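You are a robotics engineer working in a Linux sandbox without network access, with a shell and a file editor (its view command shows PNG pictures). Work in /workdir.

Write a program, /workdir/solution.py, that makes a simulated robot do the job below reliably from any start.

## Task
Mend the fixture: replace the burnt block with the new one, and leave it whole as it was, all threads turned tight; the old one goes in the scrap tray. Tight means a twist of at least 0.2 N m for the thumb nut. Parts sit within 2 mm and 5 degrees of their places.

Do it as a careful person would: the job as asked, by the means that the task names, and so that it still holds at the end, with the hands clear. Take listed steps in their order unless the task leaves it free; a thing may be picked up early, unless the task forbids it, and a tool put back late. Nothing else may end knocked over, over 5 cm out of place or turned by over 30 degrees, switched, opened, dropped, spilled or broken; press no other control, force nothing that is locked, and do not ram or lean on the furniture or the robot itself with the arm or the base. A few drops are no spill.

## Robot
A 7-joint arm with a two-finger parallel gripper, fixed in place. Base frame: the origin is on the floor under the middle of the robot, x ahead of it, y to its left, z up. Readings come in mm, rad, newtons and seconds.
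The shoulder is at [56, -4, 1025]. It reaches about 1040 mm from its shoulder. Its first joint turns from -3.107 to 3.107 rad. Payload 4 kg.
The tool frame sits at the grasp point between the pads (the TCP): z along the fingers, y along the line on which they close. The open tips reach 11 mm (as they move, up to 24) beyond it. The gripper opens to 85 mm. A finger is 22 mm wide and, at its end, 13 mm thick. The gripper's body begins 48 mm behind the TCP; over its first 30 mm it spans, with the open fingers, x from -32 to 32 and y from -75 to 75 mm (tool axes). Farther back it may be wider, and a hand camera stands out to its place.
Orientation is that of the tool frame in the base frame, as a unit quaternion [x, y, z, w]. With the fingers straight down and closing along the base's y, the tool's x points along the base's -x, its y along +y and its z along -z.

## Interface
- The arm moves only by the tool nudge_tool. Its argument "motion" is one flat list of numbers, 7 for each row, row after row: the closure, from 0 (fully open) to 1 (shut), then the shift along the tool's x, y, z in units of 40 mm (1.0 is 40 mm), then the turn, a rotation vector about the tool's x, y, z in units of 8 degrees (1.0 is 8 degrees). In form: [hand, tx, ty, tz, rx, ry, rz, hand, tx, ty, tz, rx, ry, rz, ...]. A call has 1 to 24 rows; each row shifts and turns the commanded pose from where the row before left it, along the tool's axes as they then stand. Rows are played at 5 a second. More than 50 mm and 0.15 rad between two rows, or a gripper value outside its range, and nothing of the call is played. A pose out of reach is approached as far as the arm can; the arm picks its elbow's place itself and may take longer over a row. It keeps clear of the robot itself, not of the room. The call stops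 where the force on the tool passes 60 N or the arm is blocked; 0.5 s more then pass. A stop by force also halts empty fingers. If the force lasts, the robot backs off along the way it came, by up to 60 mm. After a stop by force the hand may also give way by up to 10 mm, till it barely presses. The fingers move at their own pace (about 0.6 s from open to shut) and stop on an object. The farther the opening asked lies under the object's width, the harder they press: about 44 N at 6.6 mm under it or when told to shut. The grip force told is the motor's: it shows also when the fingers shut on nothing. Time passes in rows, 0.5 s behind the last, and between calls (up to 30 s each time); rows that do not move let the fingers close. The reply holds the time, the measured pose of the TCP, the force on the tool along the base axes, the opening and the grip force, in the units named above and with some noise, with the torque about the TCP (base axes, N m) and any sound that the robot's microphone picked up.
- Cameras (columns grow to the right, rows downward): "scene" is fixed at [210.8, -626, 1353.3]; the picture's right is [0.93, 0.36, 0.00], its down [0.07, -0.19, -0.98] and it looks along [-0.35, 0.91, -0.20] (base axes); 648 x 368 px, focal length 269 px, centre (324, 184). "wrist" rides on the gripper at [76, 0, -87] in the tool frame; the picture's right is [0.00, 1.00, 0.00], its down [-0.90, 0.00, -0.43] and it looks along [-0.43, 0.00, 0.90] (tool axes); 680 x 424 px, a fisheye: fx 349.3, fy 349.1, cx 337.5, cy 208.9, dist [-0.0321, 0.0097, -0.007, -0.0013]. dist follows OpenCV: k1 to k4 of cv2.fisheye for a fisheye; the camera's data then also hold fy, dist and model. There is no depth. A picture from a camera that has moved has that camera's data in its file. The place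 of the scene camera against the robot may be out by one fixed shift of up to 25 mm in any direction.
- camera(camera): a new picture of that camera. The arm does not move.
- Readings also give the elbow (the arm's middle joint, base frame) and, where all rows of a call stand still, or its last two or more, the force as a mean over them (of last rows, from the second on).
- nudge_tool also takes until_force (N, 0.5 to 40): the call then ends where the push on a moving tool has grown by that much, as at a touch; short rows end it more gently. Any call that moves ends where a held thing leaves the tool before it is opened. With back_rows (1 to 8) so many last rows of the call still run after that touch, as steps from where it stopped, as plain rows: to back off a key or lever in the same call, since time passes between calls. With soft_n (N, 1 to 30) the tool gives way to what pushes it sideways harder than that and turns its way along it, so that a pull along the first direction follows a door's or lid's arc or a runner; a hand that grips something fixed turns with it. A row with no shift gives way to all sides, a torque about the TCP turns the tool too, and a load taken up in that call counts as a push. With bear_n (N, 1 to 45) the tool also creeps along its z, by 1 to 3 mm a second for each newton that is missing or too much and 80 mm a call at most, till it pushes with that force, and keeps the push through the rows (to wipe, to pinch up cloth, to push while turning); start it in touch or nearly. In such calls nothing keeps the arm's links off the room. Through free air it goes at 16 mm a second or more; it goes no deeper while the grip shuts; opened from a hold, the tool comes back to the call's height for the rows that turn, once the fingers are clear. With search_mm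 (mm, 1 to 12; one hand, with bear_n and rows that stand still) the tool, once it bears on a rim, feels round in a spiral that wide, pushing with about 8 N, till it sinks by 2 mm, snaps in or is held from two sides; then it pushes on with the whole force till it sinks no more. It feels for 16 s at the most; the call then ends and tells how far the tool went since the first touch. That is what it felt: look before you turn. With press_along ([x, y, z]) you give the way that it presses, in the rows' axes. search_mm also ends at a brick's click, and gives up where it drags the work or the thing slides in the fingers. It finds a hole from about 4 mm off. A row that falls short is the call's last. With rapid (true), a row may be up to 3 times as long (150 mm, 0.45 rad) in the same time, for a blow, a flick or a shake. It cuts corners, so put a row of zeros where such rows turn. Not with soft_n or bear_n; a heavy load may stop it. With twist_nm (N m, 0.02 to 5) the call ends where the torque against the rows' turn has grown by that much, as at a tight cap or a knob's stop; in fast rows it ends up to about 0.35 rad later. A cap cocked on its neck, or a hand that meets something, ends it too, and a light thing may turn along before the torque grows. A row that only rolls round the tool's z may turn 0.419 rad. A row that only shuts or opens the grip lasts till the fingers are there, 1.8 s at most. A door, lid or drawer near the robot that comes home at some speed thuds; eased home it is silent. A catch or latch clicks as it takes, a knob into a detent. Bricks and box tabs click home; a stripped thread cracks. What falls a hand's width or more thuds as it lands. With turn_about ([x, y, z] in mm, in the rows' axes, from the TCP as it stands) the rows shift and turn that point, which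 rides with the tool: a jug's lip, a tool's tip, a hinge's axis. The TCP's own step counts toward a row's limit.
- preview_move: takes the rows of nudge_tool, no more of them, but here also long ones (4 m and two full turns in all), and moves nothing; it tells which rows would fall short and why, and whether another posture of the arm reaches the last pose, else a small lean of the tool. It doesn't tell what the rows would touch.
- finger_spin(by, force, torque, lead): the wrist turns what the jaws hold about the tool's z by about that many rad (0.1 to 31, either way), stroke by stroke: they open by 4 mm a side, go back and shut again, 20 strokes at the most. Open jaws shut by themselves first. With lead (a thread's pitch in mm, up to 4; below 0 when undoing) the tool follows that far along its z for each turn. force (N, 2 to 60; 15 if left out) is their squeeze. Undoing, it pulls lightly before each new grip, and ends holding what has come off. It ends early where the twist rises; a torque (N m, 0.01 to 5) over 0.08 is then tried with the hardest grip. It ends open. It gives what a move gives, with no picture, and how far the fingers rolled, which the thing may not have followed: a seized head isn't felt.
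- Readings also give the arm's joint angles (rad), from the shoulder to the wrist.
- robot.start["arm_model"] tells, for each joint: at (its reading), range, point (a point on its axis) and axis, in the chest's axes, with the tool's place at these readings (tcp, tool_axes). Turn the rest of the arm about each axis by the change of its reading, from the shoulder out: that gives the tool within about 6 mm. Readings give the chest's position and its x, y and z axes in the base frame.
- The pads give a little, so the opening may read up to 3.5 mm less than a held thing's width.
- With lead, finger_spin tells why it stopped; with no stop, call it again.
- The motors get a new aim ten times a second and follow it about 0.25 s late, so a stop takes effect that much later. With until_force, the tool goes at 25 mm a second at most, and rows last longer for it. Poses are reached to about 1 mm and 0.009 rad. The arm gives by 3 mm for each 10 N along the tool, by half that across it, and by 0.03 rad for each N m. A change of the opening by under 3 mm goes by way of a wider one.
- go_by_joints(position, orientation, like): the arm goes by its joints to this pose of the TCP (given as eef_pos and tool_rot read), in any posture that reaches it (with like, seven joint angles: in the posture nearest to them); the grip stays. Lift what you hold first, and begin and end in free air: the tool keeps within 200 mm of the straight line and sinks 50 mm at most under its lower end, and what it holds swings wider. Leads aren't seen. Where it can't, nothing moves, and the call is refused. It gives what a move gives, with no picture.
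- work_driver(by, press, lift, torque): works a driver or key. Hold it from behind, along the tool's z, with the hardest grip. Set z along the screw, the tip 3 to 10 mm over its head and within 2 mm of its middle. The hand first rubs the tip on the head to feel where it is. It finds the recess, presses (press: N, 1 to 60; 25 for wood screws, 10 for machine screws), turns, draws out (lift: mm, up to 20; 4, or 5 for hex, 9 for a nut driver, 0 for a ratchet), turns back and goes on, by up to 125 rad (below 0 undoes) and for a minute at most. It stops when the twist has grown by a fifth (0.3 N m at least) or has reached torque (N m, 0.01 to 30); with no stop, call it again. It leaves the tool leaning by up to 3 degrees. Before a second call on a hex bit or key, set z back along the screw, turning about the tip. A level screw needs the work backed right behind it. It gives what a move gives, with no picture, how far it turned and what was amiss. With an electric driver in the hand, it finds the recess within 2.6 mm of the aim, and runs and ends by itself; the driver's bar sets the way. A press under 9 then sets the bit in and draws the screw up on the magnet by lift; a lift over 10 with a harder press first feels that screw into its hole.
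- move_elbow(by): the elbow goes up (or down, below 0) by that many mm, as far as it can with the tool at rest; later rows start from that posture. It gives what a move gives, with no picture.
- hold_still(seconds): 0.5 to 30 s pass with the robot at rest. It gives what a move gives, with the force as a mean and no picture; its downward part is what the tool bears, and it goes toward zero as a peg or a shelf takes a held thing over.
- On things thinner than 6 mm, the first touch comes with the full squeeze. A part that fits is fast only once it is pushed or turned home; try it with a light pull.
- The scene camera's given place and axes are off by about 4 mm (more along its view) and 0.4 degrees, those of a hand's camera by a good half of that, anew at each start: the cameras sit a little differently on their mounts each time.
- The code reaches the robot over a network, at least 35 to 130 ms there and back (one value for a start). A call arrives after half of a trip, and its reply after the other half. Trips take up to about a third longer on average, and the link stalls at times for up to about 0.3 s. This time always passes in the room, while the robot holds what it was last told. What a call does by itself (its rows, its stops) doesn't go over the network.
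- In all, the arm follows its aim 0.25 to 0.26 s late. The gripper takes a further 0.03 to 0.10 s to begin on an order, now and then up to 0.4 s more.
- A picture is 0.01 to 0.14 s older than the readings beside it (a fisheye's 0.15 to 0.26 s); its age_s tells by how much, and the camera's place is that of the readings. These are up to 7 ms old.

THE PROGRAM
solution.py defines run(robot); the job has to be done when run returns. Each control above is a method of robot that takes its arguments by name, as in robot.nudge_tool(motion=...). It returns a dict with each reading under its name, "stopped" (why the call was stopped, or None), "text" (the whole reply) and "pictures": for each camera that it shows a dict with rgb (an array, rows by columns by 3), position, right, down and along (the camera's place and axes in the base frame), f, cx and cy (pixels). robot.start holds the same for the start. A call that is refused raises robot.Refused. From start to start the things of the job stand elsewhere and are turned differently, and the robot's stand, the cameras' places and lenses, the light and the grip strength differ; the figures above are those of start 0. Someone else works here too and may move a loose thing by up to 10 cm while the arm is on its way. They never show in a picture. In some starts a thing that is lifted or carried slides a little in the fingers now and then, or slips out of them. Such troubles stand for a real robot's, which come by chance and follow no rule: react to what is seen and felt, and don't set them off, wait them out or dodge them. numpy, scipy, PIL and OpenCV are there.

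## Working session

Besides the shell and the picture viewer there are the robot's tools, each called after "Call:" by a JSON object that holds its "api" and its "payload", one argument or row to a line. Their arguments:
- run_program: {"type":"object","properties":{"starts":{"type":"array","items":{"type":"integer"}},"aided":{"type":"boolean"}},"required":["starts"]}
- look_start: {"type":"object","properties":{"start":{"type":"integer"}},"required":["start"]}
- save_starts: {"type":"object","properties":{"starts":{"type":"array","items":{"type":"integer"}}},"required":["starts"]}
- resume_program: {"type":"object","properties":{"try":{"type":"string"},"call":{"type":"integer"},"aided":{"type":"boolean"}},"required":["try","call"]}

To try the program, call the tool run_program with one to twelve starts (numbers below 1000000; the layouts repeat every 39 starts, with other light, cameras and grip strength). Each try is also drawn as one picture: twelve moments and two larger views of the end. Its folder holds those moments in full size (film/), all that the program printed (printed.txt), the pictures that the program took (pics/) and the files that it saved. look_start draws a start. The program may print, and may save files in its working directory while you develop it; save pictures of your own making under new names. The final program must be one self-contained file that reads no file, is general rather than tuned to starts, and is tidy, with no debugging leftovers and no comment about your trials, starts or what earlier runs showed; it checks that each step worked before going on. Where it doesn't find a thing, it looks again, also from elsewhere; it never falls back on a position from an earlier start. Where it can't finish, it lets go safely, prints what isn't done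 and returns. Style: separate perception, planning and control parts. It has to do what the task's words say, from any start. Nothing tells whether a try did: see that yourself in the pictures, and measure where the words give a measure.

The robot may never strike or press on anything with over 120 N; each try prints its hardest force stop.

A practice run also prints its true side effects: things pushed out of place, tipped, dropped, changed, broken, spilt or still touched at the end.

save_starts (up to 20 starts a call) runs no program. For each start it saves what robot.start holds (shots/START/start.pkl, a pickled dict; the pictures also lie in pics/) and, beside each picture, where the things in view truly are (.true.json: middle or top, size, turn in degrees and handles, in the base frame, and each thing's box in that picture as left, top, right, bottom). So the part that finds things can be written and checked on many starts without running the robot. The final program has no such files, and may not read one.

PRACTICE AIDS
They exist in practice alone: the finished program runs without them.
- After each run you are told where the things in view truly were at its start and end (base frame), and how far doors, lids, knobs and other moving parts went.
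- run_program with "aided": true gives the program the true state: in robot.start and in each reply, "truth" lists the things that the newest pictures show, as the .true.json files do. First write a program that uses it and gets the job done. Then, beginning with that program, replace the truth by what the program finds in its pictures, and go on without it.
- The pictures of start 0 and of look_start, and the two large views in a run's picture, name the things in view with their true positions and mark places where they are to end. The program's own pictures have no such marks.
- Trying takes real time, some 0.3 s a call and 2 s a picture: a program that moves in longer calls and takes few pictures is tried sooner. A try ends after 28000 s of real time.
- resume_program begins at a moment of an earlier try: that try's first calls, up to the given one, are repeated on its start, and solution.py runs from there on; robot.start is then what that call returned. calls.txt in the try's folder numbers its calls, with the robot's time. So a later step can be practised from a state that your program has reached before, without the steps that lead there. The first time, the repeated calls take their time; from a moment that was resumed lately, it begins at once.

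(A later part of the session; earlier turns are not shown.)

```bash
cd /workdir && cat src/50_control.py && sed -n 1,300p src/60_job.py
```

```text
# ----------------------------------------------------------------------------------------------
# Control
# ----------------------------------------------------------------------------------------------

FULL_GAP = 85.0
GIVE = np.array([0.15, 0.15, 0.3])


class Unfinished(Exception):
    """The job cannot go on."""


class Stopped(Unfinished):
    """A move ended early or a step did not work out; it may be tried again."""


class Arm:
    """Moves the tool, always starting from its measured pose; load is the width of what it carries."""

    def __init__(self, robot):
        self.robot, self.reading = robot, robot.start
        self.reach = Reach(robot.start)
        self.closure = 0.0
        self.load = None
        self.mount_error = np.eye(4)

    @property
    def tool(self):
        return pose(self.reading["eef_pos"], Rotation.from_quat(self.reading["tool_rot"]).as_matrix())

    @property
    def gap(self):
        return self.reading["finger_gap"]

    @property
    def bearing(self):
        last_joint = self.reading["joint angles"][6]
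        return last_joint + wrap(self.reach.bearing(self.tool) - last_joint)

    def holds(self, width):
        return abs(self.gap - width) < 4.5 and self.reading["grip_force"] > 5

    def check_load(self):
        if self.load is not None and not self.holds(self.load):
            raise Stopped("the part left the fingers")

    def row(self, shift=(0, 0, 0), turn=(0, 0, 0)):
        return [self.closure, *(np.asarray(shift) / 40), *(np.asarray(turn) / (8 * DEG))]

    def rows_between(self, start, goal, step):
        turn = rotvec(inverse(start) @ goal)
        way = goal[:3, 3] - start[:3, 3]
        count = int(max(np.linalg.norm(way) / step, np.linalg.norm(turn) / 0.14)) + 1
        axes = [start[:3, :3] @ pose(turn=turn * k / count)[:3, :3] for k in range(count)]
        return [self.row(now.T @ way / count, turn / count) for now in axes]

    def rows_to_roll(self, angle, rise=0.0, step=0.41):
        """Rows that turn the tool anticlockwise, seen from above, while it rises."""
        count = int(abs(angle) / step) + 1
        return [self.row((0, 0, -rise / count), (0, 0, -angle / count))] * count

    def play(self, rows, **options):
        """Plays the rows and tells whether they ran to their end."""
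        for first in range(0, len(rows), 24):
            motion = [float(value) for row in rows[first:first + 24] for value in row]
            self.reading = self.robot.nudge_tool(motion=motion, **options)
            self.check_load()
            if self.reading["stopped"] or "out of reach" in self.reading["text"]:
                return False
        return True

    def move(self, goal, step=40.0, **options):
        """A straight move, after a roll the way round that the wrist allows."""
        roll = self.reach.bearing(goal) - self.bearing
        roll = roll if abs(roll) > 0.4 else 0.0
        rows = self.rows_to_roll(roll) if roll else []
        return self.play(rows + self.rows_between(self.tool @ level(0, 0, 0, -roll), goal, step), **options)

    def travel(self, goal, clear_height, step=40.0):
        """Goes to the goal by way of a height at which nothing is in the way."""
        now = self.tool
        if apart(now, goal) > 6 or np.linalg.norm(rotvec(inverse(now) @ goal)) > 0.1:
            if now[2, 3] < clear_height - 2:
                self.move(self.reach.leaned(shifted(now, (clear_height - now[2, 3]) * UP)), step)
            if goal[2, 3] < clear_height - 2:
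                self.arrive(self.reach.leaned(shifted(goal, (clear_height - goal[2, 3]) * UP)), step)
        self.arrive(goal, step)

    def arrive(self, goal, step):
        if not self.move(goal, step):
            raise Stopped(self.reading["stopped"] or "the aim is out of reach")
        for _ in range(3):
            if np.linalg.norm(self.tool[:3, 3] - goal[:3, 3]) < 8:
                return
            self.pause()
        raise Stopped("the arm fell short of its aim")

    def trim(self, goal, tolerance, tries=8):
        """Takes out what is left of a move's error, in steps smaller than that error."""
        for _ in range(tries):
            error = inverse(self.tool) @ goal
            shift, turn = error[:3, 3], rotvec(error)
            there = np.hypot(*shift[:2]) < tolerance and abs(shift[2]) < 1 and np.linalg.norm(turn) < 0.008
            if there or np.linalg.norm(self.reading["wrist_force"]) > 6:
                return
            self.play([self.row(0.7 * shift, 0.7 * turn), self.row()])

    def go_vertically(self, rise, force, step):
        """Moves up or down till the force is felt; tells whether the whole way was free."""
        now = self.tool
        return self.play(self.rows_between(now, shifted(now, rise * UP), step), until_force=force)

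    def feel_for_hole(self):
        down = self.tool[:3, :3].T @ -UP
        self.play([self.row()] * 2, bear_n=8.0, search_mm=4.0, press_along=[float(x) for x in down])
        self.ease()

    def ease(self):
        """Gives way to what is left of a load on the tool."""
        for _ in range(3):
            force = self.tool[:3, :3].T @ self.reading["wrist_force"]
            if np.linalg.norm(force) > 4:
                self.play([self.row(0.8 * GIVE * force), self.row()])

    def ask_gap(self, gap):
        """Sets the opening that the next rows ask for."""
        self.closure = float(np.clip(1 - gap / FULL_GAP, 0, 1))

    def set_gap(self, gap):
        self.ask_gap(gap)
        self.play([self.row()])

    def shut_gently(self):
        """Shuts the fingers step by step till they hold something."""
        while self.closure < 1 and self.reading["grip_force"] < 25:
            self.set_gap(FULL_GAP * (1 - self.closure) - 6)

    def pause(self):
        self.reading = self.robot.hold_still(seconds=0.5)

    def look(self):
        """A view from the hand camera, taken once the joints have come to rest."""
        for _ in range(6):
            before = np.array(self.reading["joint angles"])
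            self.pause()
            self.check_load()
            if np.abs(self.reading["joint angles"] - before).max() < 0.0025:
                break
        picture = self.robot.camera(camera="wrist")["pictures"]["wrist"]
        return View(picture, self.tool, self.gap, self.mount_error)


# ----------------------------------------------------------------------------------------------
# The job
# ----------------------------------------------------------------------------------------------

GOOD_FIT = 0.55
TRIES = 12
UPRIGHT = 5 * DEG
NUT_GAP = 34.5
SEAT_TWIST, FINAL_TWIST, PROOF_TWIST = 0.18, 0.70, 0.35


class Part:
    """place: where it is taken to be; rest: a flat place kept for it; astray: it may lie in any way."""

    def __init__(self, name, kind):
        self.name, self.kind = name, kind
        self.place, self.rest, self.astray = None, None, False

    def seen_at(self, place):
        """Takes a new measurement, keeping track of which end of the part is which."""
        self.place = max(equal_places(self.kind, place), key=lambda equal: equal[:3, 0] @ self.place[:3, 0])


class Job:
    def __init__(self, robot):
        self.arm = Arm(robot)
        self.reach = self.arm.reach
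        self.fixture = None
        self.nuts = {-1: Part("left thumb nut", NUT), 1: Part("right thumb nut", NUT)}
        self.plate = Part("clamp plate", PLATE)
        self.old_block = Part("burnt block", OLD_BLOCK)
        self.new_block = Part("new block", NEW_BLOCK)
        self.tray = Part("scrap tray", TRAY)
        self.held, self.grip = None, None
        self.failed_grips = []

    def steps(self):
        """The steps of the job in their order, each with what it achieves."""
        steps = [("find the fixture, the new block and the tray", self.survey)]
        steps += [(f"take off the {nut.name}", lambda s=side: self.take_nut_off(s)) for side, nut in self.nuts.items()]
        steps += [("take off the clamp plate", lambda: self.put(self.plate, self.plate.rest)),
                  ("put the burnt block in the scrap tray", self.scrap),
                  ("put the new block on its pins", lambda: self.put(self.new_block, self.fixture, PIN_TOP)),
                  ("put the clamp plate back", lambda: self.put(self.plate, self.on_fixture(0, 0, PLATE_Z),
                                                                STUD_TOP - PLATE_Z))]
        steps += [(f"screw on the {nut.name}", lambda s=side: self.put_nut_on(s)) for side, nut in self.nuts.items()]
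        steps += [(f"tighten the {nut.name}", lambda s=side: self.tighten(s)) for side, nut in self.nuts.items()]
        return steps + [("confirm that all parts are in their places", self.inspect)]

    # Places

    def on_fixture(self, x, y, z):
        return self.fixture @ pose((x, y, z))

    def nut_seat(self, side, rise=0.0):
        return self.on_fixture(side * STUD_X, 0, NUT_Z + rise)

    @property
    def deck(self):
        return self.fixture[2, 3]

    @property
    def bench(self):
        return self.deck - DECK_HEIGHT

    def over_deck(self, place):
        x, y, _ = apply(inverse(self.fixture), place[:3, 3])
        return DECK[0] < x < DECK[1] and DECK[2] < y < DECK[3]

    def over_tray(self, place, margin=0.0):
        if self.tray.place is None:
            return False
        local = apply(inverse(self.tray.place), place[:3, 3])
        return np.all(np.abs(local[:2]) < np.array(TRAY.outline) / 2 + margin)

    def floor_under(self, place):
        return self.deck if self.over_deck(place) else self.bench + TRAY_FLOOR * self.over_tray(place)

    def clear_height(self):
        """The tool's height at which the fingers and what they hold pass over the fixture."""
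        below = FINGER_REACH if self.held is None else max(FINGER_REACH, self.grip[2, 3])
        over = 25 * any(part.astray for part in self.parts())
        return self.deck + NUT_Z + NUT.top + 5 + below + over

    def parts(self):
        return [*self.nuts.values(), self.plate, self.old_block, self.new_block, self.tray]

    def things(self, but=None):
        """The shapes that are known to lie about, with their poses."""
        others = [part for part in self.parts() if part not in (but, self.held) and part.place is not None]
        return [(BARE_FIXTURE, self.fixture)] + [(part.kind.shape, part.place) for part in others]

    def obstacles(self, but):
        bench = Shape([], [box(-2000, 2000, -2000, 2000, 0, self.bench)])
        return self.things(but) + [(bench, np.eye(4))]

    def in_hand(self):
        return [] if self.held is None else [(self.held.kind.shape, self.arm.tool @ self.grip)]

    # Looking

    def look_at(self, point, bearing, height, back=30.0, lean=0.0):
        """A view of the point from above, the tool so far over it and back from it."""
        way = self.reach.outward(point) + bearing
        place = point + height * UP - back * np.array([np.cos(way), np.sin(way), 0])
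        self.arm.travel(self.reach.leaned(tool_down(place, way, lean)), self.clear_height())
        return self.arm.look()

    def look_outward(self, azimuth, radius, height):
        place = np.r_[self.reach.shoulder[:2] + radius * np.array([np.cos(azimuth), np.sin(azimuth)]), height]
        now = self.arm.tool
        if now[2, 3] < height - 5:
            self.arm.move(self.reach.leaned(shifted(now, (height - now[2, 3]) * UP)))
        goal = tool_down(place, azimuth, 32 * DEG)
        for _ in range(4):
            swing = wrap(azimuth - self.reach.outward(self.arm.tool[:3, 3]))
            back = swing - np.clip(swing, -60 * DEG, 60 * DEG)
            self.arm.move(level(*self.reach.shoulder, -back) @ shifted(goal, -self.reach.shoulder))
            if back == 0:
                break
        return self.arm.look()

    def search_fixture(self):
        """Looks round from high up till two views from different places agree on the fixture."""
        height = max(self.arm.tool[2, 3], self.reach.shoulder[2] + 75)
        view = self.arm.look()
        found = find_fixture(view)
        rows, columns = np.nonzero(view.mask(BLUE) * (view.hsv[..., 1] > 0.35))
        if found:
            hint = found[0][:3, 3]
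        elif len(rows) > 200:
            hint = view.camera[:3, 3] + 450 * view.ray((np.median(columns), np.median(rows)))
        else:
            hint = self.arm.tool[:3, 3]
        for radius in (430, 330, 530):
            for offset in (0, 35, -35, 70, -70, 105, -105):
                azimuth = np.clip(self.reach.outward(hint) + offset * DEG, -140 * DEG, 140 * DEG)
                for first in find_fixture(self.look_outward(azimuth, radius, height)):
                    azimuth = self.reach.outward(first[:3, 3]) - 10 * DEG
                    view = self.look_outward(azimuth, radius + 20, height)
                    for second in find_fixture(view):
                        if np.linalg.norm(first[:3, 3] - second[:3, 3]) < 12:
                            return second, view
        raise Unfinished("the fixture was not found")

    def survey(self):
        self.fixture, overview = self.search_fixture()
        for _ in range(3):
            middle = apply(self.fixture, (0, 50, 0))
            views = [self.look_at(middle, bearing * DEG, height, back, lean * DEG) for bearing, height, back, lean in
                     ((0, 170, 30, 0), (-110, 90, 5, 0), (0, 90, 0, 0), (0, 80, 60, 25), (80, 80, 35, 25), (80, 90, 5, 0))]
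            self.fixture, self.arm.mount_error, support = calibrate(views, self.fixture)
            note("calibrated", support, self.fixture[:3, 3], heading(self.fixture[:3, 0]) / DEG, self.arm.mount_error[:3, 3], rotvec(self.arm.mount_error) / DEG)
            if support > 0.8:
                break
        else:
            raise Unfinished("the fixture could not be measured")
        for side, nut in self.nuts.items():
            nut.place, nut.rest = self.nut_seat(side), self.on_fixture(side * 36, 90, 0)
        self.plate.place, self.plate.rest = self.on_fixture(0, 0, PLATE_Z), self.on_fixture(0, 50, GUIDE_TOP)
        self.old_block.place = self.fixture
        overview.camera = overview.stated @ self.arm.mount_error
        for part in (self.tray, self.new_block):
            part.place = self.spot(part, overview, self.fixture[:3, 3], 520)
            if part.place is None:
                self.search(part)
        self.new_block.rest = self.new_block.place

    def spot(self, part, view, middle, radius):
        """The pose at which the view shows the part lying within the radius, or None."""
        kind, others, found = part.kind, self.things(but=part), []
        if kind is TRAY:
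            return find_tray(view, self.bench, middle, radius, others + self.in_hand())
        if part.place is not None:
            found.append(fit_resting([view], kind, part.place, others))
            if found[0][1] > 0.8:
                note("spot", part.name, "as expected", found[0][1], self.describe(found[0][0]))
                return found[0][0]
        patches = self.patches(part, view, view.mask(kind.colour), middle, radius)
        found += [fit_resting([view], kind, patch, others) for patch in patches
                  if self.on_floor(part, patch, view) and not self.over_tray(patch, 8)]
        note("spot", part.name, [(round(s, 2), self.describe(p)) for p, s in found])
        place, support = max(found, key=lambda fit: fit[1], default=(None, 0))
        return place if support > GOOD_FIT else None

    def patches(self, part, view, mask, middle, radius):
        """Where the mask shows something like the part, at the height of the bench or of the deck."""
        return [patch for floor in (self.bench, self.deck)
                for patch in colour_patches(view, mask, part.kind, floor, middle, radius)
                if not self.is_twin(part, patch)]

    def is_twin(self, part, place):
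        return any(nut is not part and nut.kind is part.kind and apart(nut.place, place) < 18
                   for nut in self.nuts.values())

    def on_floor(self, part, place, view):
        """Whether a place is on the deck, in the tray or on the bench's mat."""
        if abs(self.floor_under(place) - place[2, 3]) > TRAY_FLOOR + 1:
            return False
        around = apply(place, circle((0, 0, 0), max(part.kind.outline) / 2 + 12, 24)[0])
        return self.over_deck(place) or self.over_tray(place) or view.share(TEAL, around) > 0.3

    def wide_views(self, part):
        """Views from over the part's last place, then from all round the fixture, each with its middle."""
        middle = apply(self.fixture, (0, 50, 0))
        looks = [(middle, bearing * DEG, 160, 20, 35 * DEG) for bearing in (-90, 0, 90)]
        looks += [(middle, bearing * DEG, 200, 0, 0) for bearing in (0, -100)]
        if part.place is not None:
            looks = [(np.r_[part.place[:2, 3], self.deck], 0, 130, 40, 10 * DEG)] + looks
        return ((self.look_at(*look), look[0]) for look in looks)

    def search(self, part):
        """Finds a part that stands upright somewhere on the bench."""
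        for view, middle in self.wide_views(part):
            place = self.spot(part, view, middle, 520)
            if place is not None:
                part.place = place
                return
        raise Unfinished(f"the {part.name} was not found")

    def examine(self, part, hint):
        """The pose of a part that lies near the hint in any way, as seen from four sides, or None."""
        self.arm.ask_gap(FULL_GAP)
        middle, others = np.r_[hint[:2, 3], self.deck], self.things(but=part)
        bearings = np.array([-135, -45, 45, 135]) * DEG * (1 if self.arm.bearing < 0 else -1)
        views = [self.look_at(middle, bearing, self.clear_height() - self.deck, -10) for bearing in bearings]
        masks = [likeness(view, part.kind, self.fixture) for view in views]
        near = [patch for view, mask in zip(views, masks) for patch in self.patches(part, view, mask, middle, 90)
                if apart(patch, hint) < 50]
        self.follow_nuts(views, but=part)
        tried = []
        for patch in [hint] + sorted(near, key=lambda patch: apart(patch, hint)):
            point = np.r_[patch[:2, 3], self.floor_under(patch) + 12]
            if all(np.linalg.norm(point - other) > 14 for other in tried) and len(tried) < 4:
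                tried.append(point)
                place = find_lying(views, masks, part.kind, point, others)
                note("examined", part.name, self.describe(patch), place is not None and self.describe(place))
                if place is not None and not self.is_twin(part, place):
                    return place
        return None

    def locate(self, part):
        """Finds a part that has gone astray: near its last place, else wherever its colour shows."""
        def hints():
            yield part.place
            for view, middle in self.wide_views(part):
                patches = self.patches(part, view, likeness(view, part.kind, self.fixture), middle, 400)
                patches = [patch for patch in patches
                           if apart(patch, part.place) < 250 and self.on_floor(part, patch, view)]
                yield from sorted(patches, key=lambda patch: apart(patch, part.place))[:3]

        part.astray, tried = True, []
        for hint in hints():
            if all(apart(hint, other) > 30 for other in tried):
                tried.append(hint)
                place = self.examine(part, hint)
                if place is not None:
                    return part.seen_at(place)
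        raise Unfinished(f"the {part.name} was not found")

    def loose_nuts(self):
        return [nut for side, nut in self.nuts.items() if nut is not self.held and apart(nut.place, self.nut_seat(side)) > 8]

    def follow_nuts(self, views, but=None):
        """Notes where the views show the nuts that lie about, in case they were moved."""
        for nut in self.loose_nuts():
            if nut is not but:
                seen = (self.spot(nut, view, nut.place[:3, 3], 130) for view in views)
                nut.place = next((place for place in seen if place is not None), nut.place)

    def describe(self, place):  # dev
        local = inverse(self.fixture) @ place  # dev
        return f"({local[0, 3]:.1f},{local[1, 3]:.1f},{local[2, 3]:.1f} yaw {heading(local[:3, 0]) / DEG:.1f} tilt {tilt(local) / DEG:.1f} ends {np.arcsin(local[2, 0]) / DEG:.0f})"  # dev

    # Picking and placing

    def plan_grasp(self, part):
        """The grip with room for the fingers that asks the least of the wrist."""
        others = self.obstacles(part)

        def cost(way):
            tool, width = way
            turn = abs(self.reach.bearing(tool) - self.arm.bearing)
            room = -1 if is_among(tool, self.failed_grips[1:]) else min(finger_room(tool, width + 11, others), 4)
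            return 0.2 * turn + 1.5 * (width != part.kind.widths[0]) - room

        return min(grasps(part.kind, part.place, self.floor_under(part.place), self.reach, 0.0), key=cost)

    def find(self, part):
        """Brings the hand over the part and measures how it lies."""
        for _ in range(0 if part.astray else 4):
            tool, width = self.plan_grasp(part)
            self.arm.ask_gap(width + 11)
            over = max(part.place[2, 3] + part.kind.top + 10 + FINGER_REACH, self.clear_height())
            self.arm.travel(self.reach.leaned(shifted(tool, (over - tool[2, 3]) * UP)), self.clear_height())
            expected, place = part.place, self.spot(part, self.arm.look(), part.place[:3, 3], 130)
            if place is None:
                break
            part.seen_at(place)
            if apart(place, expected) < 4:
```

```bash
cd /workdir && sed -n 300,670p src/60_job.py; cat dev/harness.py
```

```text
            if apart(place, expected) < 4:
                return
        self.locate(part)

    def pick(self, part):
        """Grips a part that has just been measured and lifts it."""
        arm = self.arm
        tool, width = self.plan_grasp(part)
        cramped = finger_room(tool, width + 11, self.obstacles(part)) < (0 if self.failed_grips else -1.5)
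        if cramped or tilt(part.place) > UPRIGHT or is_among(tool, self.failed_grips[1:]):
            self.pinch(part)
            self.lay_out(part)
            raise Stopped(f"the {part.name} had to be laid out first")
        arm.ask_gap(width + 11)
        above = shifted(tool, (part.place[2, 3] + part.kind.top + 6 + FINGER_REACH - tool[2, 3]) * UP)
        arm.travel(above, arm.tool[2, 3])
        arm.trim(above, 0.7)
        part.astray = True
        self.failed_grips.append(tool)
        if not arm.move(tool, 4, until_force=6):
            raise Stopped(f"the fingers met something beside the {part.name}")
        arm.trim(tool, 0.5, 4)
        arm.set_gap(width - 11)
        note("pick", part.name, self.describe(arm.tool), arm.gap, arm.reading["grip_force"])
        if not arm.holds(width):
            raise Stopped(f"the {part.name} is not between the fingers")
        self.take(part, squared_up(part.kind, inverse(arm.tool) @ part.place))
        if not arm.go_vertically(part.kind.top + 14 if part is self.plate else 12, 20, 4):
            raise Stopped(f"the {part.name} did not come up")

    def take(self, part, grip):
        self.held, self.grip, self.arm.load = part, grip, self.arm.gap
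        part.astray, self.failed_grips = False, []

    def pinch(self, part):
        """Grips a part that leans, has toppled or lies close to something."""
        arm, scene = self.arm, (part.place, self.obstacles(part), self.reach, self.failed_grips)
        way = plan_plate_pinch(*scene) if part is self.plate else plan_pinch(part.kind, *scene)
        if way is None:
            raise Unfinished(f"the {part.name} lies where the fingers cannot grip it")
        note("pinch", self.describe(way.tool), way.opening, way.cost)
        self.failed_grips.append(way.tool)
        arm.ask_gap(way.opening)
        far, near = (way.tool @ pose((0, 0, -back)) for back in (40, 14))
        arm.travel(self.reach.leaned(far), self.clear_height(), 25)
        if arm.move(near, 4, until_force=6):
            arm.trim(near, 0.5)
            arm.move(way.tool, 2, until_force=6)
        if np.linalg.norm(arm.tool[:3, 3] - way.tool[:3, 3]) > 3:
            raise Stopped(f"the fingers met something beside the {part.name}")
        arm.trim(way.tool, 0.4, 4)
        arm.shut_gently()
        note("pinched", self.describe(arm.tool), arm.gap, arm.reading["grip_force"], arm.reading["wrist_force"])
        if not arm.holds(way.width):
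            raise Stopped(f"the {part.name} is not between the fingers")
        self.take(part, inverse(arm.tool) @ way.gripped_place)

    def lay_out(self, part):
        """Sets a pinched part on its flat place so that it drops upright, or at least nearer to that."""
        arm = self.arm
        part.astray = True
        goal = plan_lay_out(part.kind, self.grip, arm.load, part.rest, self.obstacles(part), self.reach, arm.bearing)
        note("lay out", self.describe(goal), self.describe(goal @ self.grip))
        try:
            if not arm.go_vertically(10, 20, 3):
                raise Stopped(f"the {part.name} did not come up")
            self.withdraw()
            arm.travel(shifted(goal, 15 * UP), self.clear_height(), 20)
            arm.go_vertically(-25, 4, 2)
            note("laid", self.describe(arm.tool @ self.grip), arm.reading["wrist_force"])
        finally:
            self.release()
        arm.move(arm.tool @ pose((0, 0, -40)), 4, until_force=10)

    def check_grip(self):
        """Measures how the part lies in the fingers."""
        view = self.arm.look()
        before = self.grip  # dev
        self.grip, support = find_grip(view, self.held.kind, self.grip)
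        note("grip", self.held.name, support, self.grip[:3, 3], self.grip[:3, 3] - before[:3, 3], rotvec(self.grip @ inverse(before)) / DEG)

    def tool_for(self, place):
        """The tool pose that brings the held part to the place: the plate as it was, else with the least turn."""
        def cost(equal):
            bearing = self.reach.bearing(equal @ inverse(self.grip))
            reversed_plate = self.held is self.plate and equal[:3, 0] @ place[:3, 0] < 0
            return abs(bearing - self.arm.bearing) + 10 * reversed_plate + 100 * (abs(bearing) > BEARING_LIMIT)

        return min(equal_places(self.held.kind, place), key=cost) @ inverse(self.grip)

    def set_down(self, place, entry):
        """Lowers the held part and tells whether it got to the place; pins or studs begin 'entry' over that."""
        arm = self.arm

        def aim(height):
            return self.reach.leaned(self.tool_for(shifted(place, height * UP)))

        def height():
            return (arm.tool @ self.grip)[2, 3] - place[2, 3]

        def lower():
            arm.go_vertically(-height() - 6, 5, 1.5)
            self.check_grip()
            note("lowered", self.describe(arm.tool @ self.grip), arm.reading["wrist_force"])

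        arm.travel(aim(max(entry + 12, 16)), self.clear_height(), 25)
        self.check_grip()
        if arm.move(aim(entry + 3), 3, until_force=5) and entry:
            arm.trim(aim(entry + 3), 0.35)
        note("hover", self.describe(arm.tool @ self.grip), arm.reading["wrist_force"])
        lower()
        if entry and height() > 2.2:
            arm.feel_for_hole()
            note("felt", self.describe(arm.tool @ self.grip), arm.reading["wrist_force"])
            lower()
        return height() < (3.0 if entry else 6.0)

    def release(self):
        """Opens the fingers a little and notes where the part was left."""
        part, self.held, self.arm.load = self.held, None, None
        part.place = self.arm.tool @ self.grip
        self.arm.set_gap(self.arm.gap + 9)

    def withdraw(self):
        """Takes the hand up to the clear height and sets it upright there."""
        arm, now = self.arm, self.arm.tool
        if now[2, 3] < self.clear_height():
            arm.move(self.reach.leaned(shifted(now, (self.clear_height() - now[2, 3]) * UP)), 15)
        upright = self.reach.leaned(tool_down(arm.tool[:3, 3], heading(now[:3, 0])))
        if np.linalg.norm(rotvec(inverse(now) @ upright)) > 15 * DEG:
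            arm.move(upright)

    def recover(self):
        """After a step that failed: lets go of what is not held properly, and backs off upward."""
        arm = self.arm
        arm.pause()
        if self.held is not None and not arm.holds(arm.load):
            self.held.astray = True
            self.release()
        elif self.held is None and arm.reading["grip_force"] > 2:
            arm.set_gap(arm.gap + 9)
        try:
            self.withdraw()
        except Stopped:
            self.recover()

    def persist(self, attempt, failure):
        """Repeats an attempt till it reports success; after a mishap the hand is first taken clear."""
        for _ in range(TRIES):
            try:
                if attempt():
                    return
            except Stopped as mishap:
                note("MISHAP", mishap, self.arm.reading["text"])
                self.recover()
        raise Unfinished(failure)

    def put(self, part, place, entry=0.0):
        """Brings a part to a place and sees that it lies there."""
        def is_there():
            askew = wrap(heading(part.place[:3, 0]) - heading(place[:3, 0]), np.pi) * bool(part.kind.symmetry)
            near = apart(part.place, place) < (1.8 if entry else 6) and abs(part.place[2, 3] - place[2, 3]) < 1.5
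            return near and tilt(part.place) < 3 * DEG and abs(askew) < (4 if entry else 8) * DEG

        def attempt():
            if self.held is not part:
                self.find(part)
                if is_there():
                    return True
                self.pick(part)
            if not self.set_down(place, entry):
                self.make_room(part, place)
                return False
            self.release()
            self.withdraw()
            part.place = level(*part.place[:2, 3], place[2, 3], heading(part.place[:3, 0]))
            seen = self.spot(part, self.arm.look(), place[:3, 3], 130)
            if seen is not None:
                part.seen_at(seen)
            part.astray = seen is None or not is_there()
            return not part.astray

        self.persist(attempt, f"the {part.name} could not be put in its place")
        part.astray = False

    def make_room(self, part, place):
        """After a part would not go down: lays it aside and takes away any nut that is in its way."""
        note("NO ROOM", part.name)
        if place is not part.rest:
            self.withdraw()
            self.set_down(part.rest, 0.0)
        self.release()
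        part.astray = True
        self.withdraw()
        self.follow_nuts([self.look_at(place[:3, 3], bearing * DEG, 110) for bearing in (-60, 60)], but=part)
        for nut in self.loose_nuts():
            close = part.kind.shape.distances(apply(inverse(place), nut.place[None, :3, 3])) < 40
            if nut is not part and close and apart(nut.place, nut.rest) > 6:
                self.put(nut, nut.rest)

    def scrap(self):
        """Lays the burnt block in the tray, wherever that stands by then."""
        block = self.old_block

        def attempt():
            if block.astray and self.scrapped():
                return True
            if self.held is not block:
                self.find(block)
                self.pick(block)
            self.look_for_tray()
            yaw = heading((self.arm.tool @ self.grip)[:3, 0])
            if not self.set_down(level(*block.rest[:3, 3], yaw), 0.0):
                raise Stopped("the burnt block met something over the tray")
            self.release()
            self.withdraw()
            block.astray = not self.scrapped()
            return not block.astray

        self.persist(attempt, "the burnt block could not be laid in the tray")
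        block.astray = False

    def scrapped(self):
        area = filled_area(self.look_for_tray(), self.tray.place)
        note("in the tray", area)
        return area > 400

    def look_for_tray(self):
        """A view of the tray from above, after following it to where it now stands."""
        for _ in range(3):
            middle = np.r_[self.tray.place[:2, 3], self.deck]
            view = self.look_at(middle, self.arm.bearing, self.clear_height() - self.deck + 35, 35)
            place = self.spot(self.tray, view, middle, 220)
            note("tray", place is not None and self.describe(place))
            if place is None:
                self.search(self.tray)
                continue
            moved, self.tray.place = apart(place, self.tray.place), place
            self.old_block.rest = shifted(place, TRAY_FLOOR * UP)
            if moved < 25:
                return view
        raise Stopped("the scrap tray could not be made out from near by")

    # The thumb nuts

    def grip_nut(self, side, bearing):
        """Shuts the fingers on a nut on its stud, true to the stud's axis."""
        arm, point = self.arm, apply(self.nuts[side].place, (0, 0, NUT.tips + FINGER_REACH))
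        tool = self.reach.leaned(tool_down(point, self.reach.outward(point) + bearing))
        arm.ask_gap(NUT_GAP)
        if apart(arm.tool, tool) > 4 or arm.tool[2, 3] > tool[2, 3] + 8:
            above = shifted(tool, (NUT.top - NUT.tips + 5) * UP)
            arm.travel(above, self.clear_height())
            arm.trim(above, 0.8)
            if not arm.move(tool, 4, until_force=6):
                raise Stopped("the fingers met something beside the nut")
        else:
            arm.play([arm.row()] + arm.rows_to_roll(self.reach.bearing(tool) - arm.bearing) + [arm.row()])
        arm.trim(tool, 0.6, 4)
        arm.set_gap(0)
        if not arm.holds(NUT.widths[0]):
            raise Stopped(f"the {self.nuts[side].name} is not between the fingers")

    def turn_nut(self, side, angle, step=0.41, press=0.0, **options):
        """Turns the gripped nut, following its thread; tells whether the twist ended the turn."""
        arm, before = self.arm, self.arm.bearing
        rows = [arm.row((0, 0, press))] if press else []
        arm.play(rows + arm.rows_to_roll(angle, angle * PITCH / (2 * np.pi), step), **options)
        rise = self.rise(side) + (arm.bearing - before) * PITCH / (2 * np.pi)
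        self.nuts[side].place = self.nut_seat(side, np.clip(rise, 0, THREAD_LENGTH))
        note("turn", round((arm.bearing - before) / DEG), bool(arm.reading["stopped"]), self.describe(arm.tool), arm.reading["wrist_force"], arm.reading["moment"], arm.reading["grip_force"])
        return "torque" in (arm.reading["stopped"] or "")

    def rise(self, side):
        """How far up its thread a nut is reckoned to be."""
        return self.nuts[side].place[2, 3] - self.nut_seat(side)[2, 3]

    def take_nut_off(self, side):
        nut = self.nuts[side]

        def attempt():
            for _ in range(14):
                self.grip_nut(side, -SWEEP)
                gripped = inverse(self.arm.tool) @ nut.place
                self.turn_nut(side, 2 * SWEEP)
                if self.rise(side) > THREAD_LENGTH - 0.3 and self.arm.go_vertically(4, 4, 1):
                    self.take(nut, squared_up(NUT, gripped))
                    return True
            raise Unfinished(f"the {nut.name} does not come off")

        self.persist(attempt, f"the {nut.name} could not be unscrewed")
        self.put(nut, nut.rest)

    def put_nut_on(self, side):
        nut = self.nuts[side]

        def attempt():
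            for _ in range(16):
                self.grip_nut(side, SWEEP)
                press = 1.5 * (self.rise(side) > THREAD_LENGTH - 1.2 * PITCH)
                if self.turn_nut(side, -2 * SWEEP, press=press, twist_nm=SEAT_TWIST) and self.rise(side) < 1.5:
                    return True
            raise Unfinished(f"the {nut.name} does not run down its thread")

        start = self.nut_seat(side, THREAD_LENGTH)
        self.put(nut, start, STUD_TOP - NUT_Z - THREAD_LENGTH)
        nut.place = start
        self.persist(attempt, f"the {nut.name} could not be screwed on")
        nut.place = self.nut_seat(side)
        self.arm.set_gap(NUT_GAP)

    def tighten(self, side):
        """Turns the nut finger-tight, then proves with a fresh grip that it resists a set twist."""
        def attempt():
            for angle, twist in ((50, FINAL_TWIST), (30, FINAL_TWIST), (20, PROOF_TWIST)):
                self.grip_nut(side, 30 * DEG)
                resisted = self.turn_nut(side, -angle * DEG, 2.5 * DEG, twist_nm=twist)
            return resisted

        self.persist(attempt, f"the {self.nuts[side].name} does not get tight")
        self.arm.set_gap(NUT_GAP)

    def inspect(self):
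        """Sees that the burnt block is in the tray, the new one under the plate and the nuts down."""
        self.withdraw()
        self.old_block.astray = True
        self.scrap()
        views = [self.look_at(self.fixture[:3, 3], bearing * DEG, 100, 30, 15 * DEG) for bearing in (-40, 50)]
        seats = [(self.plate, self.on_fixture(0, 0, PLATE_Z))] + [(n, self.nut_seat(s)) for s, n in self.nuts.items()]
        for part, seat in seats:
            seen, support = fit_pose(views, part.kind.shape, seat, (2, 2, 2, 0.02, 0.02, 0.02), self.things(part))
            note("final", part.name, support, self.describe(seen))
            if support < GOOD_FIT or np.linalg.norm(seen[:3, 3] - seat[:3, 3]) > 2:
                raise Unfinished(f"the {part.name} is not seen in its place")
        note("orange", [view.share(ORANGE, apply(self.fixture, circle((0, 0, 19), 7, 16)[0])) for view in views])
        if max(view.share(ORANGE, apply(self.fixture, circle((0, 0, 19), 7, 16)[0])) for view in views) < 0.5:
            raise Unfinished("the new block is not seen in the plate's window")

    def let_go(self):
        """Sets down whatever is held where the hand is, and takes the hand away."""
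        arm = self.arm
        width, arm.load = arm.load, None
        if self.held is not None and arm.holds(width):
            arm.go_vertically(self.bench - 3 - (arm.tool @ self.grip)[2, 3], 4, 2)
        self.held = None
        arm.set_gap(min(arm.gap + 9, FULL_GAP))
        if self.fixture is not None:
            self.withdraw()


def run(robot):
    job = Job(robot)
    steps = job.steps()
    for index, (_, step) in enumerate(steps):
        note("STEP", steps[index][0], job.arm.reading["t"])
        try:
            step()
        except (Unfinished, robot.Refused) as trouble:
            job.let_go()
            print(f"Stopped: {trouble}. Not done: {'; '.join(name for name, _ in steps[index:])}.")
            return
    print("The fixture is mended.")


# ---- development harness
import pickle as _pickle
_LOG = None
def note(*a):
    def f(x):
        if isinstance(x, np.ndarray): return np.array2string(x, precision=2, suppress_small=True)
        if isinstance(x, float): return f"{x:.2f}"
        return str(x).replace("\n", " | ").split("| joint angles")[0] if isinstance(x, str) else str(x)
    if _LOG: print(f"[{_LOG.n}]", *map(f, a), file=_LOG.txt, flush=True)
class _Tap:
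    def __init__(s, robot):
        s.r = robot; s.start = robot.start; s.Refused = robot.Refused; s.n = 0
        s.txt = open("notes.txt", "w"); s.f = open("log.pkl", "wb"); s.keep("start", {}, robot.start)
    def keep(s, name, k, r):
        r = dict(r)
        if r.get("pictures"):
            r["pictures"] = {c: {**p, "rgb": cv2.imencode(".png", p["rgb"])[1]} for c, p in r["pictures"].items()}
        _pickle.dump((name, k, r), s.f); s.f.flush()
    def __getattr__(s, name):
        def call(**k):
            r = getattr(s.r, name)(**k); s.n += 1; s.keep(name, k, r)
            odd = [x for x in r if x not in _USUAL and not x.startswith("stopped in")]
            if odd: note("KEYS", {x: r[x] for x in odd})
            if r.get("stopped") and "as much as was asked" not in r["stopped"] and "amount asked" not in r["stopped"]: note("STOPPED", r["stopped"])
            return r
        return call
_USUAL = {'stopped','text','t','eef_pos','tool_rot','wrist_force','mean force','moment','finger_gap','grip_force','joint angles','elbow',"joints allow a turn about the tool's z of",'chest position','chest axes','truth','pictures','taken'}
_run = run
def run(robot):
    global _LOG
    _LOG = _Tap(robot)
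    _run(_LOG)
```

```bash
cd /workdir && ls runs | tail -30; ls runs/022* | head -30
```

```text
019_start40
019_start47
019_start55
019_start57
019_start66
019_start71
020_start47
020_start48
020_start55
020_start57
020_start66
020_start71
021_start47
021_start48
021_start55
021_start57
021_start66
021_start71
022_start109
022_start110
022_start122
022_start78
022_start79
022_start80
022_start81
022_start84
022_start85
022_start86
022_start88
022_start89
runs/022_start109:
calls.txt
film
film.png
log.pkl
notes.txt
pics
printed.txt
solution.py

runs/022_start110:
calls.txt
film
film.png
log.pkl
notes.txt
pics
printed.txt
solution.py

runs/022_start122:
calls.txt
film
film.png
log.pkl
notes.txt
pics
printed.txt
solution.py
```

```bash
cd /workdir && cat runs/022_start109/printed.txt; grep -n "STEP\|turn" runs/022_start109/notes.txt | tail -42 | cut -c1-200; head -3 runs/022_start109/calls.txt; tail -3 runs/022_start109/calls.txt
```

```text
The fixture is mended.
20:[98] turn 270 False (47.2,1.0,41.9 yaw -109.3 tilt 179.8 ends -0) [2.6, 0.1, 0.3] [-0.16, -0.1, 0.02] 38.10
21:[102] turn 270 False (46.9,1.1,42.4 yaw -109.5 tilt 179.7 ends -0) [2.3, 2.9, 0.0] [-0.23, -0.18, 0.02] 37.90
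22:[105] turn 270 False (46.7,0.5,43.4 yaw -109.5 tilt 179.5 ends -0) [1.9, -0.4, -2.6] [0.25, -0.05, 0.02] 37.80
23:[109] turn 270 False (46.9,0.7,44.1 yaw -109.2 tilt 179.9 ends -0) [2.9, 0.2, -3.0] [0.11, -0.17, -0.01] 37.30
24:[113] turn 270 False (47.1,1.4,46.0 yaw -109.3 tilt 179.8 ends -0) [2.8, -0.5, -1.4] [0.02, -0.04, 0.01] 37.60
25:[118] turn 270 False (46.6,0.5,46.0 yaw -109.2 tilt 179.6 ends -0) [0.9, -2.8, -0.8] [0.16, -0.07, -0.02] 38.00
26:[121] turn 271 False (46.7,0.5,46.7 yaw -109.3 tilt 179.7 ends -0) [2.4, 1.0, 0.1] [0.08, -0.11, 0.0] 37.60
27:[126] turn 270 False (47.1,1.5,46.8 yaw -109.1 tilt 179.8 ends -0) [-0.8, 0.2, 2.5] [-0.02, -0.02, -0.04] 37.90
28:[131] turn 270 False (46.3,0.2,47.7 yaw -109.6 tilt 179.7 ends -0) [1.8, -0.6, -0.7] [-0.04, -0.02, 0.0] 37.50
34:[146] STEP take off the clamp plate 312.80
42:[173] STEP put the burnt block in the scrap tray 342.40
52:[200] STEP put the new block on its pins 371.90
60:[232] STEP put the clamp plate back 406.60
68:[257] STEP screw on the left thumb nut 435.80
76:[288] turn -270 False (-45.1,0.2,46.7 yaw -12.7 tilt 179.9 ends -0) [3.6, 1.3, 2.1] [-0.04, 0.0, 0.0] 37.70
77:[292] turn -270 False (-44.4,-0.0,45.1 yaw -12.9 tilt 179.9 ends -0) [1.8, -2.4, 4.1] [-0.03, -0.04, 0.04] 37.90
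78:[296] turn -270 False (-45.1,0.2,44.3 yaw -13.0 tilt 179.9 ends -0) [1.8, -2.9, 2.7] [-0.02, -0.03, 0.05] 37.90
79:[299] turn -270 False (-45.1,0.2,43.5 yaw -12.4 tilt 179.7 ends -0) [0.2, -2.7, 2.9] [-0.04, -0.03, -0.01] 38.20
80:[303] turn -270 False (-45.4,0.4,43.2 yaw -12.8 tilt 180.0 ends 0) [1.3, -2.2, 0.3] [0.0, 0.1, -0.03] 37.60
81:[308] turn -270 False (-45.0,0.2,42.9 yaw -13.1 tilt 180.0 ends 0) [2.5, -1.5, -0.1] [-0.01, 0.02, -0.05] 37.80
82:[313] turn -270 False (-44.8,0.4,42.3 yaw -12.7 tilt 179.7 ends -0) [0.3, -0.4, 1.0] [0.03, 0.13, -0.02] 37.40
83:[320] turn -270 False (-44.9,0.3,41.2 yaw -13.0 tilt 179.7 ends 0) [2.9, -3.5, 1.8] [0.02, 0.05, 0.07] 38.10
84:[323] turn -22 True (-45.5,-0.0,41.6 yaw -123.7 tilt 179.7 ends -0) [0.3, -0.5, -0.4] [0.1, 0.06, -0.2] 38.20
85:[324] STEP screw on the right thumb nut 582.30
93:[359] turn -270 False (47.7,-0.2,46.8 yaw -19.8 tilt 179.7 ends 0) [1.4, -4.1, 4.3] [-0.02, 0.01, 0.03] 37.70
94:[363] turn -270 False (47.2,0.0,45.7 yaw -19.9 tilt 179.8 ends 0) [2.4, -4.3, 3.6] [-0.05, 0.17, -0.06] 37.90
95:[367] turn -270 False (47.1,0.1,45.1 yaw -19.7 tilt 179.7 ends -0) [0.7, -3.1, 4.0] [-0.07, 0.07, 0.05] 37.90
96:[371] turn -270 False (47.2,0.2,44.0 yaw -19.4 tilt 179.9 ends -0) [0.7, -1.0, 0.9] [-0.04, -0.04, 0.01] 37.60
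97:[374] turn -271 False (47.4,0.1,43.3 yaw -20.0 tilt 180.0 ends 0) [1.5, -0.5, 1.2] [-0.07, -0.08, 0.02] 37.50
98:[378] turn -271 False (47.1,0.1,43.2 yaw -19.9 tilt 179.8 ends 0) [3.5, -4.2, 2.2] [-0.04, 0.16, 0.0] 38.10
99:[382] turn -270 False (47.2,-0.0,41.8 yaw -19.7 tilt 179.9 ends -0) [2.5, -1.5, 2.5] [-0.02, 0.12, -0.02] 37.90
100:[386] turn -270 False (47.1,0.1,41.0 yaw -19.5 tilt 179.9 ends -0) [1.6, -0.9, 3.2] [0.04, 0.14, 0.1] 37.90
101:[390] turn -17 True (46.3,-0.2,40.5 yaw -126.4 tilt 179.7 ends 0) [0.1, -0.1, 0.2] [-0.12, -0.02, -0.16] 37.60
102:[391] STEP tighten the left thumb nut 721.90
103:[398] turn -49 False (-45.3,0.5,40.6 yaw 102.9 tilt 179.7 ends 0) [3.5, -0.1, 0.8] [0.07, 0.03, 0.3] 37.30
104:[405] turn -30 False (-45.3,0.4,40.6 yaw 122.5 tilt 179.7 ends 0) [3.5, 0.7, 0.1] [0.1, -0.05, 0.18] 37.70
105:[412] turn -6 True (-46.5,1.0,40.7 yaw 146.3 tilt 179.7 ends -0) [2.3, -0.5, 1.3] [-0.11, 0.23, -0.15] 37.70
106:[413] STEP tighten the right thumb nut 756.40
107:[422] turn -49 False (46.8,-0.2,40.7 yaw 96.1 tilt 179.6 ends -0) [-0.8, -3.0, 0.2] [-0.1, 0.13, 0.21] 37.20
108:[427] turn -30 False (46.3,1.0,40.7 yaw 115.8 tilt 179.7 ends -0) [3.3, 0.1, 0.0] [0.02, 0.04, 0.25] 37.70
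109:[431] turn -7 True (45.7,1.0,40.9 yaw 138.2 tilt 179.7 ends 0) [1.1, 0.3, 0.3] [0.01, -0.31, -0.09] 37.80
110:[432] STEP confirm that all parts are in their places 789.50
1 1.2 s hold_still
2 1.2 s camera
3 2.4 s nudge_tool
442 804.1 s nudge_tool
443 805.2 s hold_still
444 805.2 s camera
```

```bash
cd /workdir && cat dev/p_tight.py dev/p_tight2.py; ls runs | grep "^01[56]"; for d in runs/015* runs/016*; do echo == $d; cat $d/printed.txt | head -40; cat $d/notes.txt | tail -20 | cut -c1-200; done
```

```text
def _run(robot):
    job=Job(robot); arm=job.arm
    job.survey()
    def yaw():
        r=robot.camera(camera="wrist")
        t=r.get("truth"); t=t["things"] if isinstance(t,dict) else t
        return min([(np.hypot(*(np.array(x["centre"][:2])-arm.tool[:2,3])),x["yaw"]) for x in t if "nut" in x["name"]])[1]
    def mz():
        m=[robot.hold_still(seconds=0.5)["moment"][2] for _ in range(3)]
        return f"{np.mean(m):.2f}/{np.std(m):.2f}"
    def steps(ds):
        h0=heading(arm.tool[:3,0])
        note("   ",0,mz(),yaw())
        for d in ds:
            arm.play(arm.rows_to_roll(d*DEG))
            note("   ",round(wrap(heading(arm.tool[:3,0])-h0)/DEG,1),mz(),yaw())
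    job.grip_nut(-1,0,0)
    note("initial loosening"); steps([3,3,3,3,4,4,5,10])
    job.grip_nut(-1,0,-SWEEP); job.turn_nut(200*DEG)
    job.grip_nut(-1,0.5,SWEEP); job.turn_nut(-2*SWEEP,twist_nm=SEAT_TWIST); note("yaw",yaw())
    for _ in range(3):
        job.grip_nut(-1,0,45*DEG); note("yaw",yaw(),mz()); job.turn_nut(-90*DEG,2.5*DEG,twist_nm=FINAL_TWIST); note("yaw",yaw(),mz())
    job.grip_nut(-1,0,45*DEG)
    note("on"); steps([-2,-2,-2,-2,-3,-3,-4,-5,-5,-10])
    job.grip_nut(-1,0,0)
    note("off"); steps([2,2,2,2,3,3,4,5,5,10,10,10,10])
    job.let_go()

def _run(robot):
    job=Job(robot); arm=job.arm
    job.survey()
    def yaw():
        r=robot.camera(camera="wrist")
        t=r.get("truth"); t=t["things"] if isinstance(t,dict) else t
        return min([(np.hypot(*(np.array(x["centre"][:2])-arm.tool[:2,3])),x["yaw"]) for x in t if "nut" in x["name"]])[1]
    def mz():
        m=[robot.hold_still(seconds=0.5)["moment"][2] for _ in range(3)]
        return f"{np.mean(m):.2f}/{np.std(m):.2f}"
    def steps(ds):
        h0=heading(arm.tool[:3,0])
        note("   ",0,mz(),yaw())
        for d in ds:
            arm.play(arm.rows_to_roll(d*DEG))
            note("   ",round(wrap(heading(arm.tool[:3,0])-h0)/DEG,1),mz(),yaw())
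    for side,tq in ((-1,0.22),(1,0.35)):
        job.grip_nut(side,0,0); job.turn_nut(60*DEG); note("yaw",yaw())
        arm.reading=robot.finger_spin(by=2.5,force=15,torque=tq,lead=1); note("spin",tq,arm.reading["text"].replace("joint angles","ja").split("chest axes")[-1], yaw())
        for t in (0.3,0.45,0.6,0.6,0.8):
            job.grip_nut(side,0,45*DEG); job.turn_nut(-45*DEG,2.5*DEG,twist_nm=t); note("twist",t,"yaw",yaw())
        job.grip_nut(side,0,45*DEG); job.turn_nut(-45*DEG,10*DEG); note("free yaw",yaw())
        job.grip_nut(side,0,45*DEG); job.turn_nut(-45*DEG,2.5*DEG,twist_nm=0.4); note("free yaw",yaw())
        arm.set_gap(35)
    job.let_go()
015_start35
015_start40
015_start50
016_start35
016_start50
== runs/015_start35
[160]     -13.00 0.27/0.07 -90.00
[165]     -16.50 0.17/0.09 -92.00
[170]     -22.00 0.26/0.02 -93.00
[175]     -27.20 0.25/0.10 -93.00
[180]     -37.80 -0.01/0.15 -93.00
[182] off
[186]     0 0.00/0.08 -93.00
[191]     1.30 -0.17/0.05 -93.00
[196]     3.30 -0.09/0.14 -92.00
[201]     5.20 -0.15/0.18 -92.00
[206]     7.00 -0.27/0.04 -90.00
[211]     9.80 0.08/0.05 -88.00
[216]     13.00 -0.15/0.09 -85.00
[221]     17.00 -0.08/0.07 -81.00
[226]     22.50 -0.12/0.08 -75.00
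[231]     27.30 -0.01/0.03 -70.00
[236]     37.50 -0.02/0.01 -60.00
[241]     47.60 -0.00/0.00 -50.00
[246]     57.40 -0.03/0.04 -40.00
[251]     67.60 -0.01/0.03 -30.00
== runs/015_start40
[166]     -13.10 0.28/0.04 -83.00
[171]     -16.80 0.21/0.11 -86.00
[176]     -21.80 0.27/0.10 -90.00
[181]     -26.90 0.20/0.07 -93.00
[186]     -37.20 0.14/0.01 -93.00
[190] off
[194]     0 -0.15/0.14 -93.00
[199]     1.00 -0.13/0.05 -92.00
[204]     3.10 -0.01/0.09 -90.00
[209]     5.20 -0.20/0.02 -89.00
[214]     7.10 0.00/0.04 -87.00
[219]     10.40 -0.08/0.11 -84.00
[224]     13.50 -0.14/0.06 -82.00
[229]     17.30 -0.06/0.04 -78.00
[234]     22.50 -0.16/0.02 -72.00
[239]     27.50 -0.08/0.05 -68.00
[244]     37.90 -0.02/0.03 -57.00
[249]     48.30 -0.03/0.03 -47.00
[254]     58.10 -0.02/0.02 -37.00
[259]     68.20 -0.07/0.01 -27.00
== runs/015_start50
[165]     -12.90 0.17/0.15 -84.00
[170]     -16.70 0.30/0.08 -87.00
[175]     -21.80 0.23/0.11 -90.00
[180]     -26.70 0.20/0.08 -91.00
[185]     -37.10 0.11/0.07 -91.00
[190] off
[194]     0 -0.04/0.04 -91.00
[199]     1.40 -0.13/0.09 -89.00
[204]     3.40 -0.19/0.12 -88.00
[209]     5.30 -0.16/0.08 -85.00
[214]     7.50 -0.14/0.10 -83.00
[219]     10.60 -0.14/0.08 -81.00
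[224]     13.60 -0.09/0.07 -77.00
[229]     17.60 -0.16/0.03 -73.00
[234]     22.80 -0.03/0.02 -68.00
[239]     27.80 -0.01/0.04 -63.00
[244]     38.00 -0.02/0.03 -53.00
[249]     48.00 -0.01/0.02 -43.00
[254]     58.00 0.01/0.03 -33.00
[259]     68.10 0.03/0.03 -22.00
== runs/016_start35
[77] free yaw -95.00
[85] turn 60 True (45.7,0.4,44.4 yaw 165.0 tilt 0.1) [-1.2, 0.4, -0.3] [0.01, 0.06, -0.01] 48.30
[86] yaw 15.00
[87] KEYS {'fingers rolled': 1.553, 'strokes': 3}
[87] STOPPED the twist at the wrist rose to the torque asked for
[88] spin 0.35 : [[1.0, 0.0, 0.0], [0.0, 1.0, 0.0], [0.0, 0.0, 1.0]] | fingers rolled: 1.553 | strokes: 3 | stopped: the twist at the wrist rose to the torque asked for -83.00
[92] turn -1 False (46.1,0.1,43.9 yaw 149.2 tilt 0.4) [0.5, -0.8, -0.2] [0.0, -0.01, -0.12] 47.50
[93] twist 0.30 yaw -84.00
[96] turn -37 False (45.8,0.0,43.8 yaw 112.5 tilt 0.5) [0.0, -0.4, 0.1] [0.08, 0.1, -0.06] 48.20
[97] twist 0.45 yaw -93.00
[101] turn -8 False (46.3,0.1,43.5 yaw 141.5 tilt 0.3) [-0.8, 0.6, -0.3] [-0.01, -0.05, -0.13] 47.40
[102] twist 0.60 yaw -93.00
[105] turn -7 False (46.2,0.2,43.7 yaw 142.7 tilt 0.3) [-1.1, 0.1, 0.0] [0.05, -0.15, 0.03] 47.60
[106] twist 0.60 yaw -94.00
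[109] turn -44 True (45.9,0.2,43.5 yaw 105.9 tilt 0.3) [0.6, 0.8, 0.2] [0.11, 0.14, 0.52] 47.80
[110] twist 0.80 yaw -95.00
[115] turn -44 True (46.1,-0.6,43.8 yaw 105.5 tilt 0.1) [0.9, -0.7, 0.3] [0.15, 0.15, 0.43] 47.80
[116] free yaw -96.00
[120] turn -6 False (46.0,0.2,43.5 yaw 143.3 tilt 0.1) [-0.5, 0.8, 0.2] [-0.01, -0.05, -0.3] 48.10
[121] free yaw -96.00
== runs/016_start50
[75] free yaw -93.00
[84] turn 60 True (45.8,-0.1,44.7 yaw 175.6 tilt 0.1) [-0.5, 3.5, -0.1] [0.16, -0.08, 0.02] 38.90
[85] yaw 15.00
[86] KEYS {'fingers rolled': 1.553, 'strokes': 3}
[86] STOPPED the twist at the wrist rose to the torque asked for
[87] spin 0.35 : [[1.0, 0.0, 0.0], [0.0, 1.0, 0.0], [0.0, 0.0, 1.0]] | fingers rolled: 1.553 | strokes: 3 | stopped: the twist at the wrist rose to the torque asked for -78.00
[92] turn -1 False (46.2,-0.4,43.5 yaw 159.7 tilt 0.1) [-0.5, -0.1, -0.1] [0.06, -0.1, -0.23] 38.70
[93] twist 0.30 yaw -80.00
[96] turn -44 True (45.7,-1.0,43.1 yaw 116.5 tilt 0.3) [-2.5, 1.0, 0.7] [0.08, 0.09, 0.46] 38.90
[97] twist 0.45 yaw -91.00
[102] turn -17 False (46.3,-1.0,41.8 yaw 143.2 tilt 0.2) [-1.0, -0.9, -0.8] [-0.1, -0.17, 0.01] 38.80
[103] twist 0.60 yaw -92.00
[106] turn -18 False (46.1,-0.8,41.7 yaw 142.7 tilt 0.2) [0.7, -0.1, -0.6] [-0.03, -0.05, -0.18] 38.50
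[107] twist 0.60 yaw -93.00
[111] turn -45 True (45.4,-0.4,41.3 yaw 115.9 tilt 0.2) [-1.4, 0.8, 0.6] [0.12, 0.2, 0.28] 38.90
[112] twist 0.80 yaw -95.00
[116] turn -45 True (45.7,-0.6,44.0 yaw 115.9 tilt 0.4) [-2.6, -0.5, 0.2] [-0.1, -0.06, 0.28] 38.50
[117] free yaw -95.00
[121] turn -16 False (45.8,-0.1,43.3 yaw 144.3 tilt 0.3) [-1.0, -0.2, 0.0] [-0.11, 0.0, -0.22] 38.70
[122] free yaw -95.00
```

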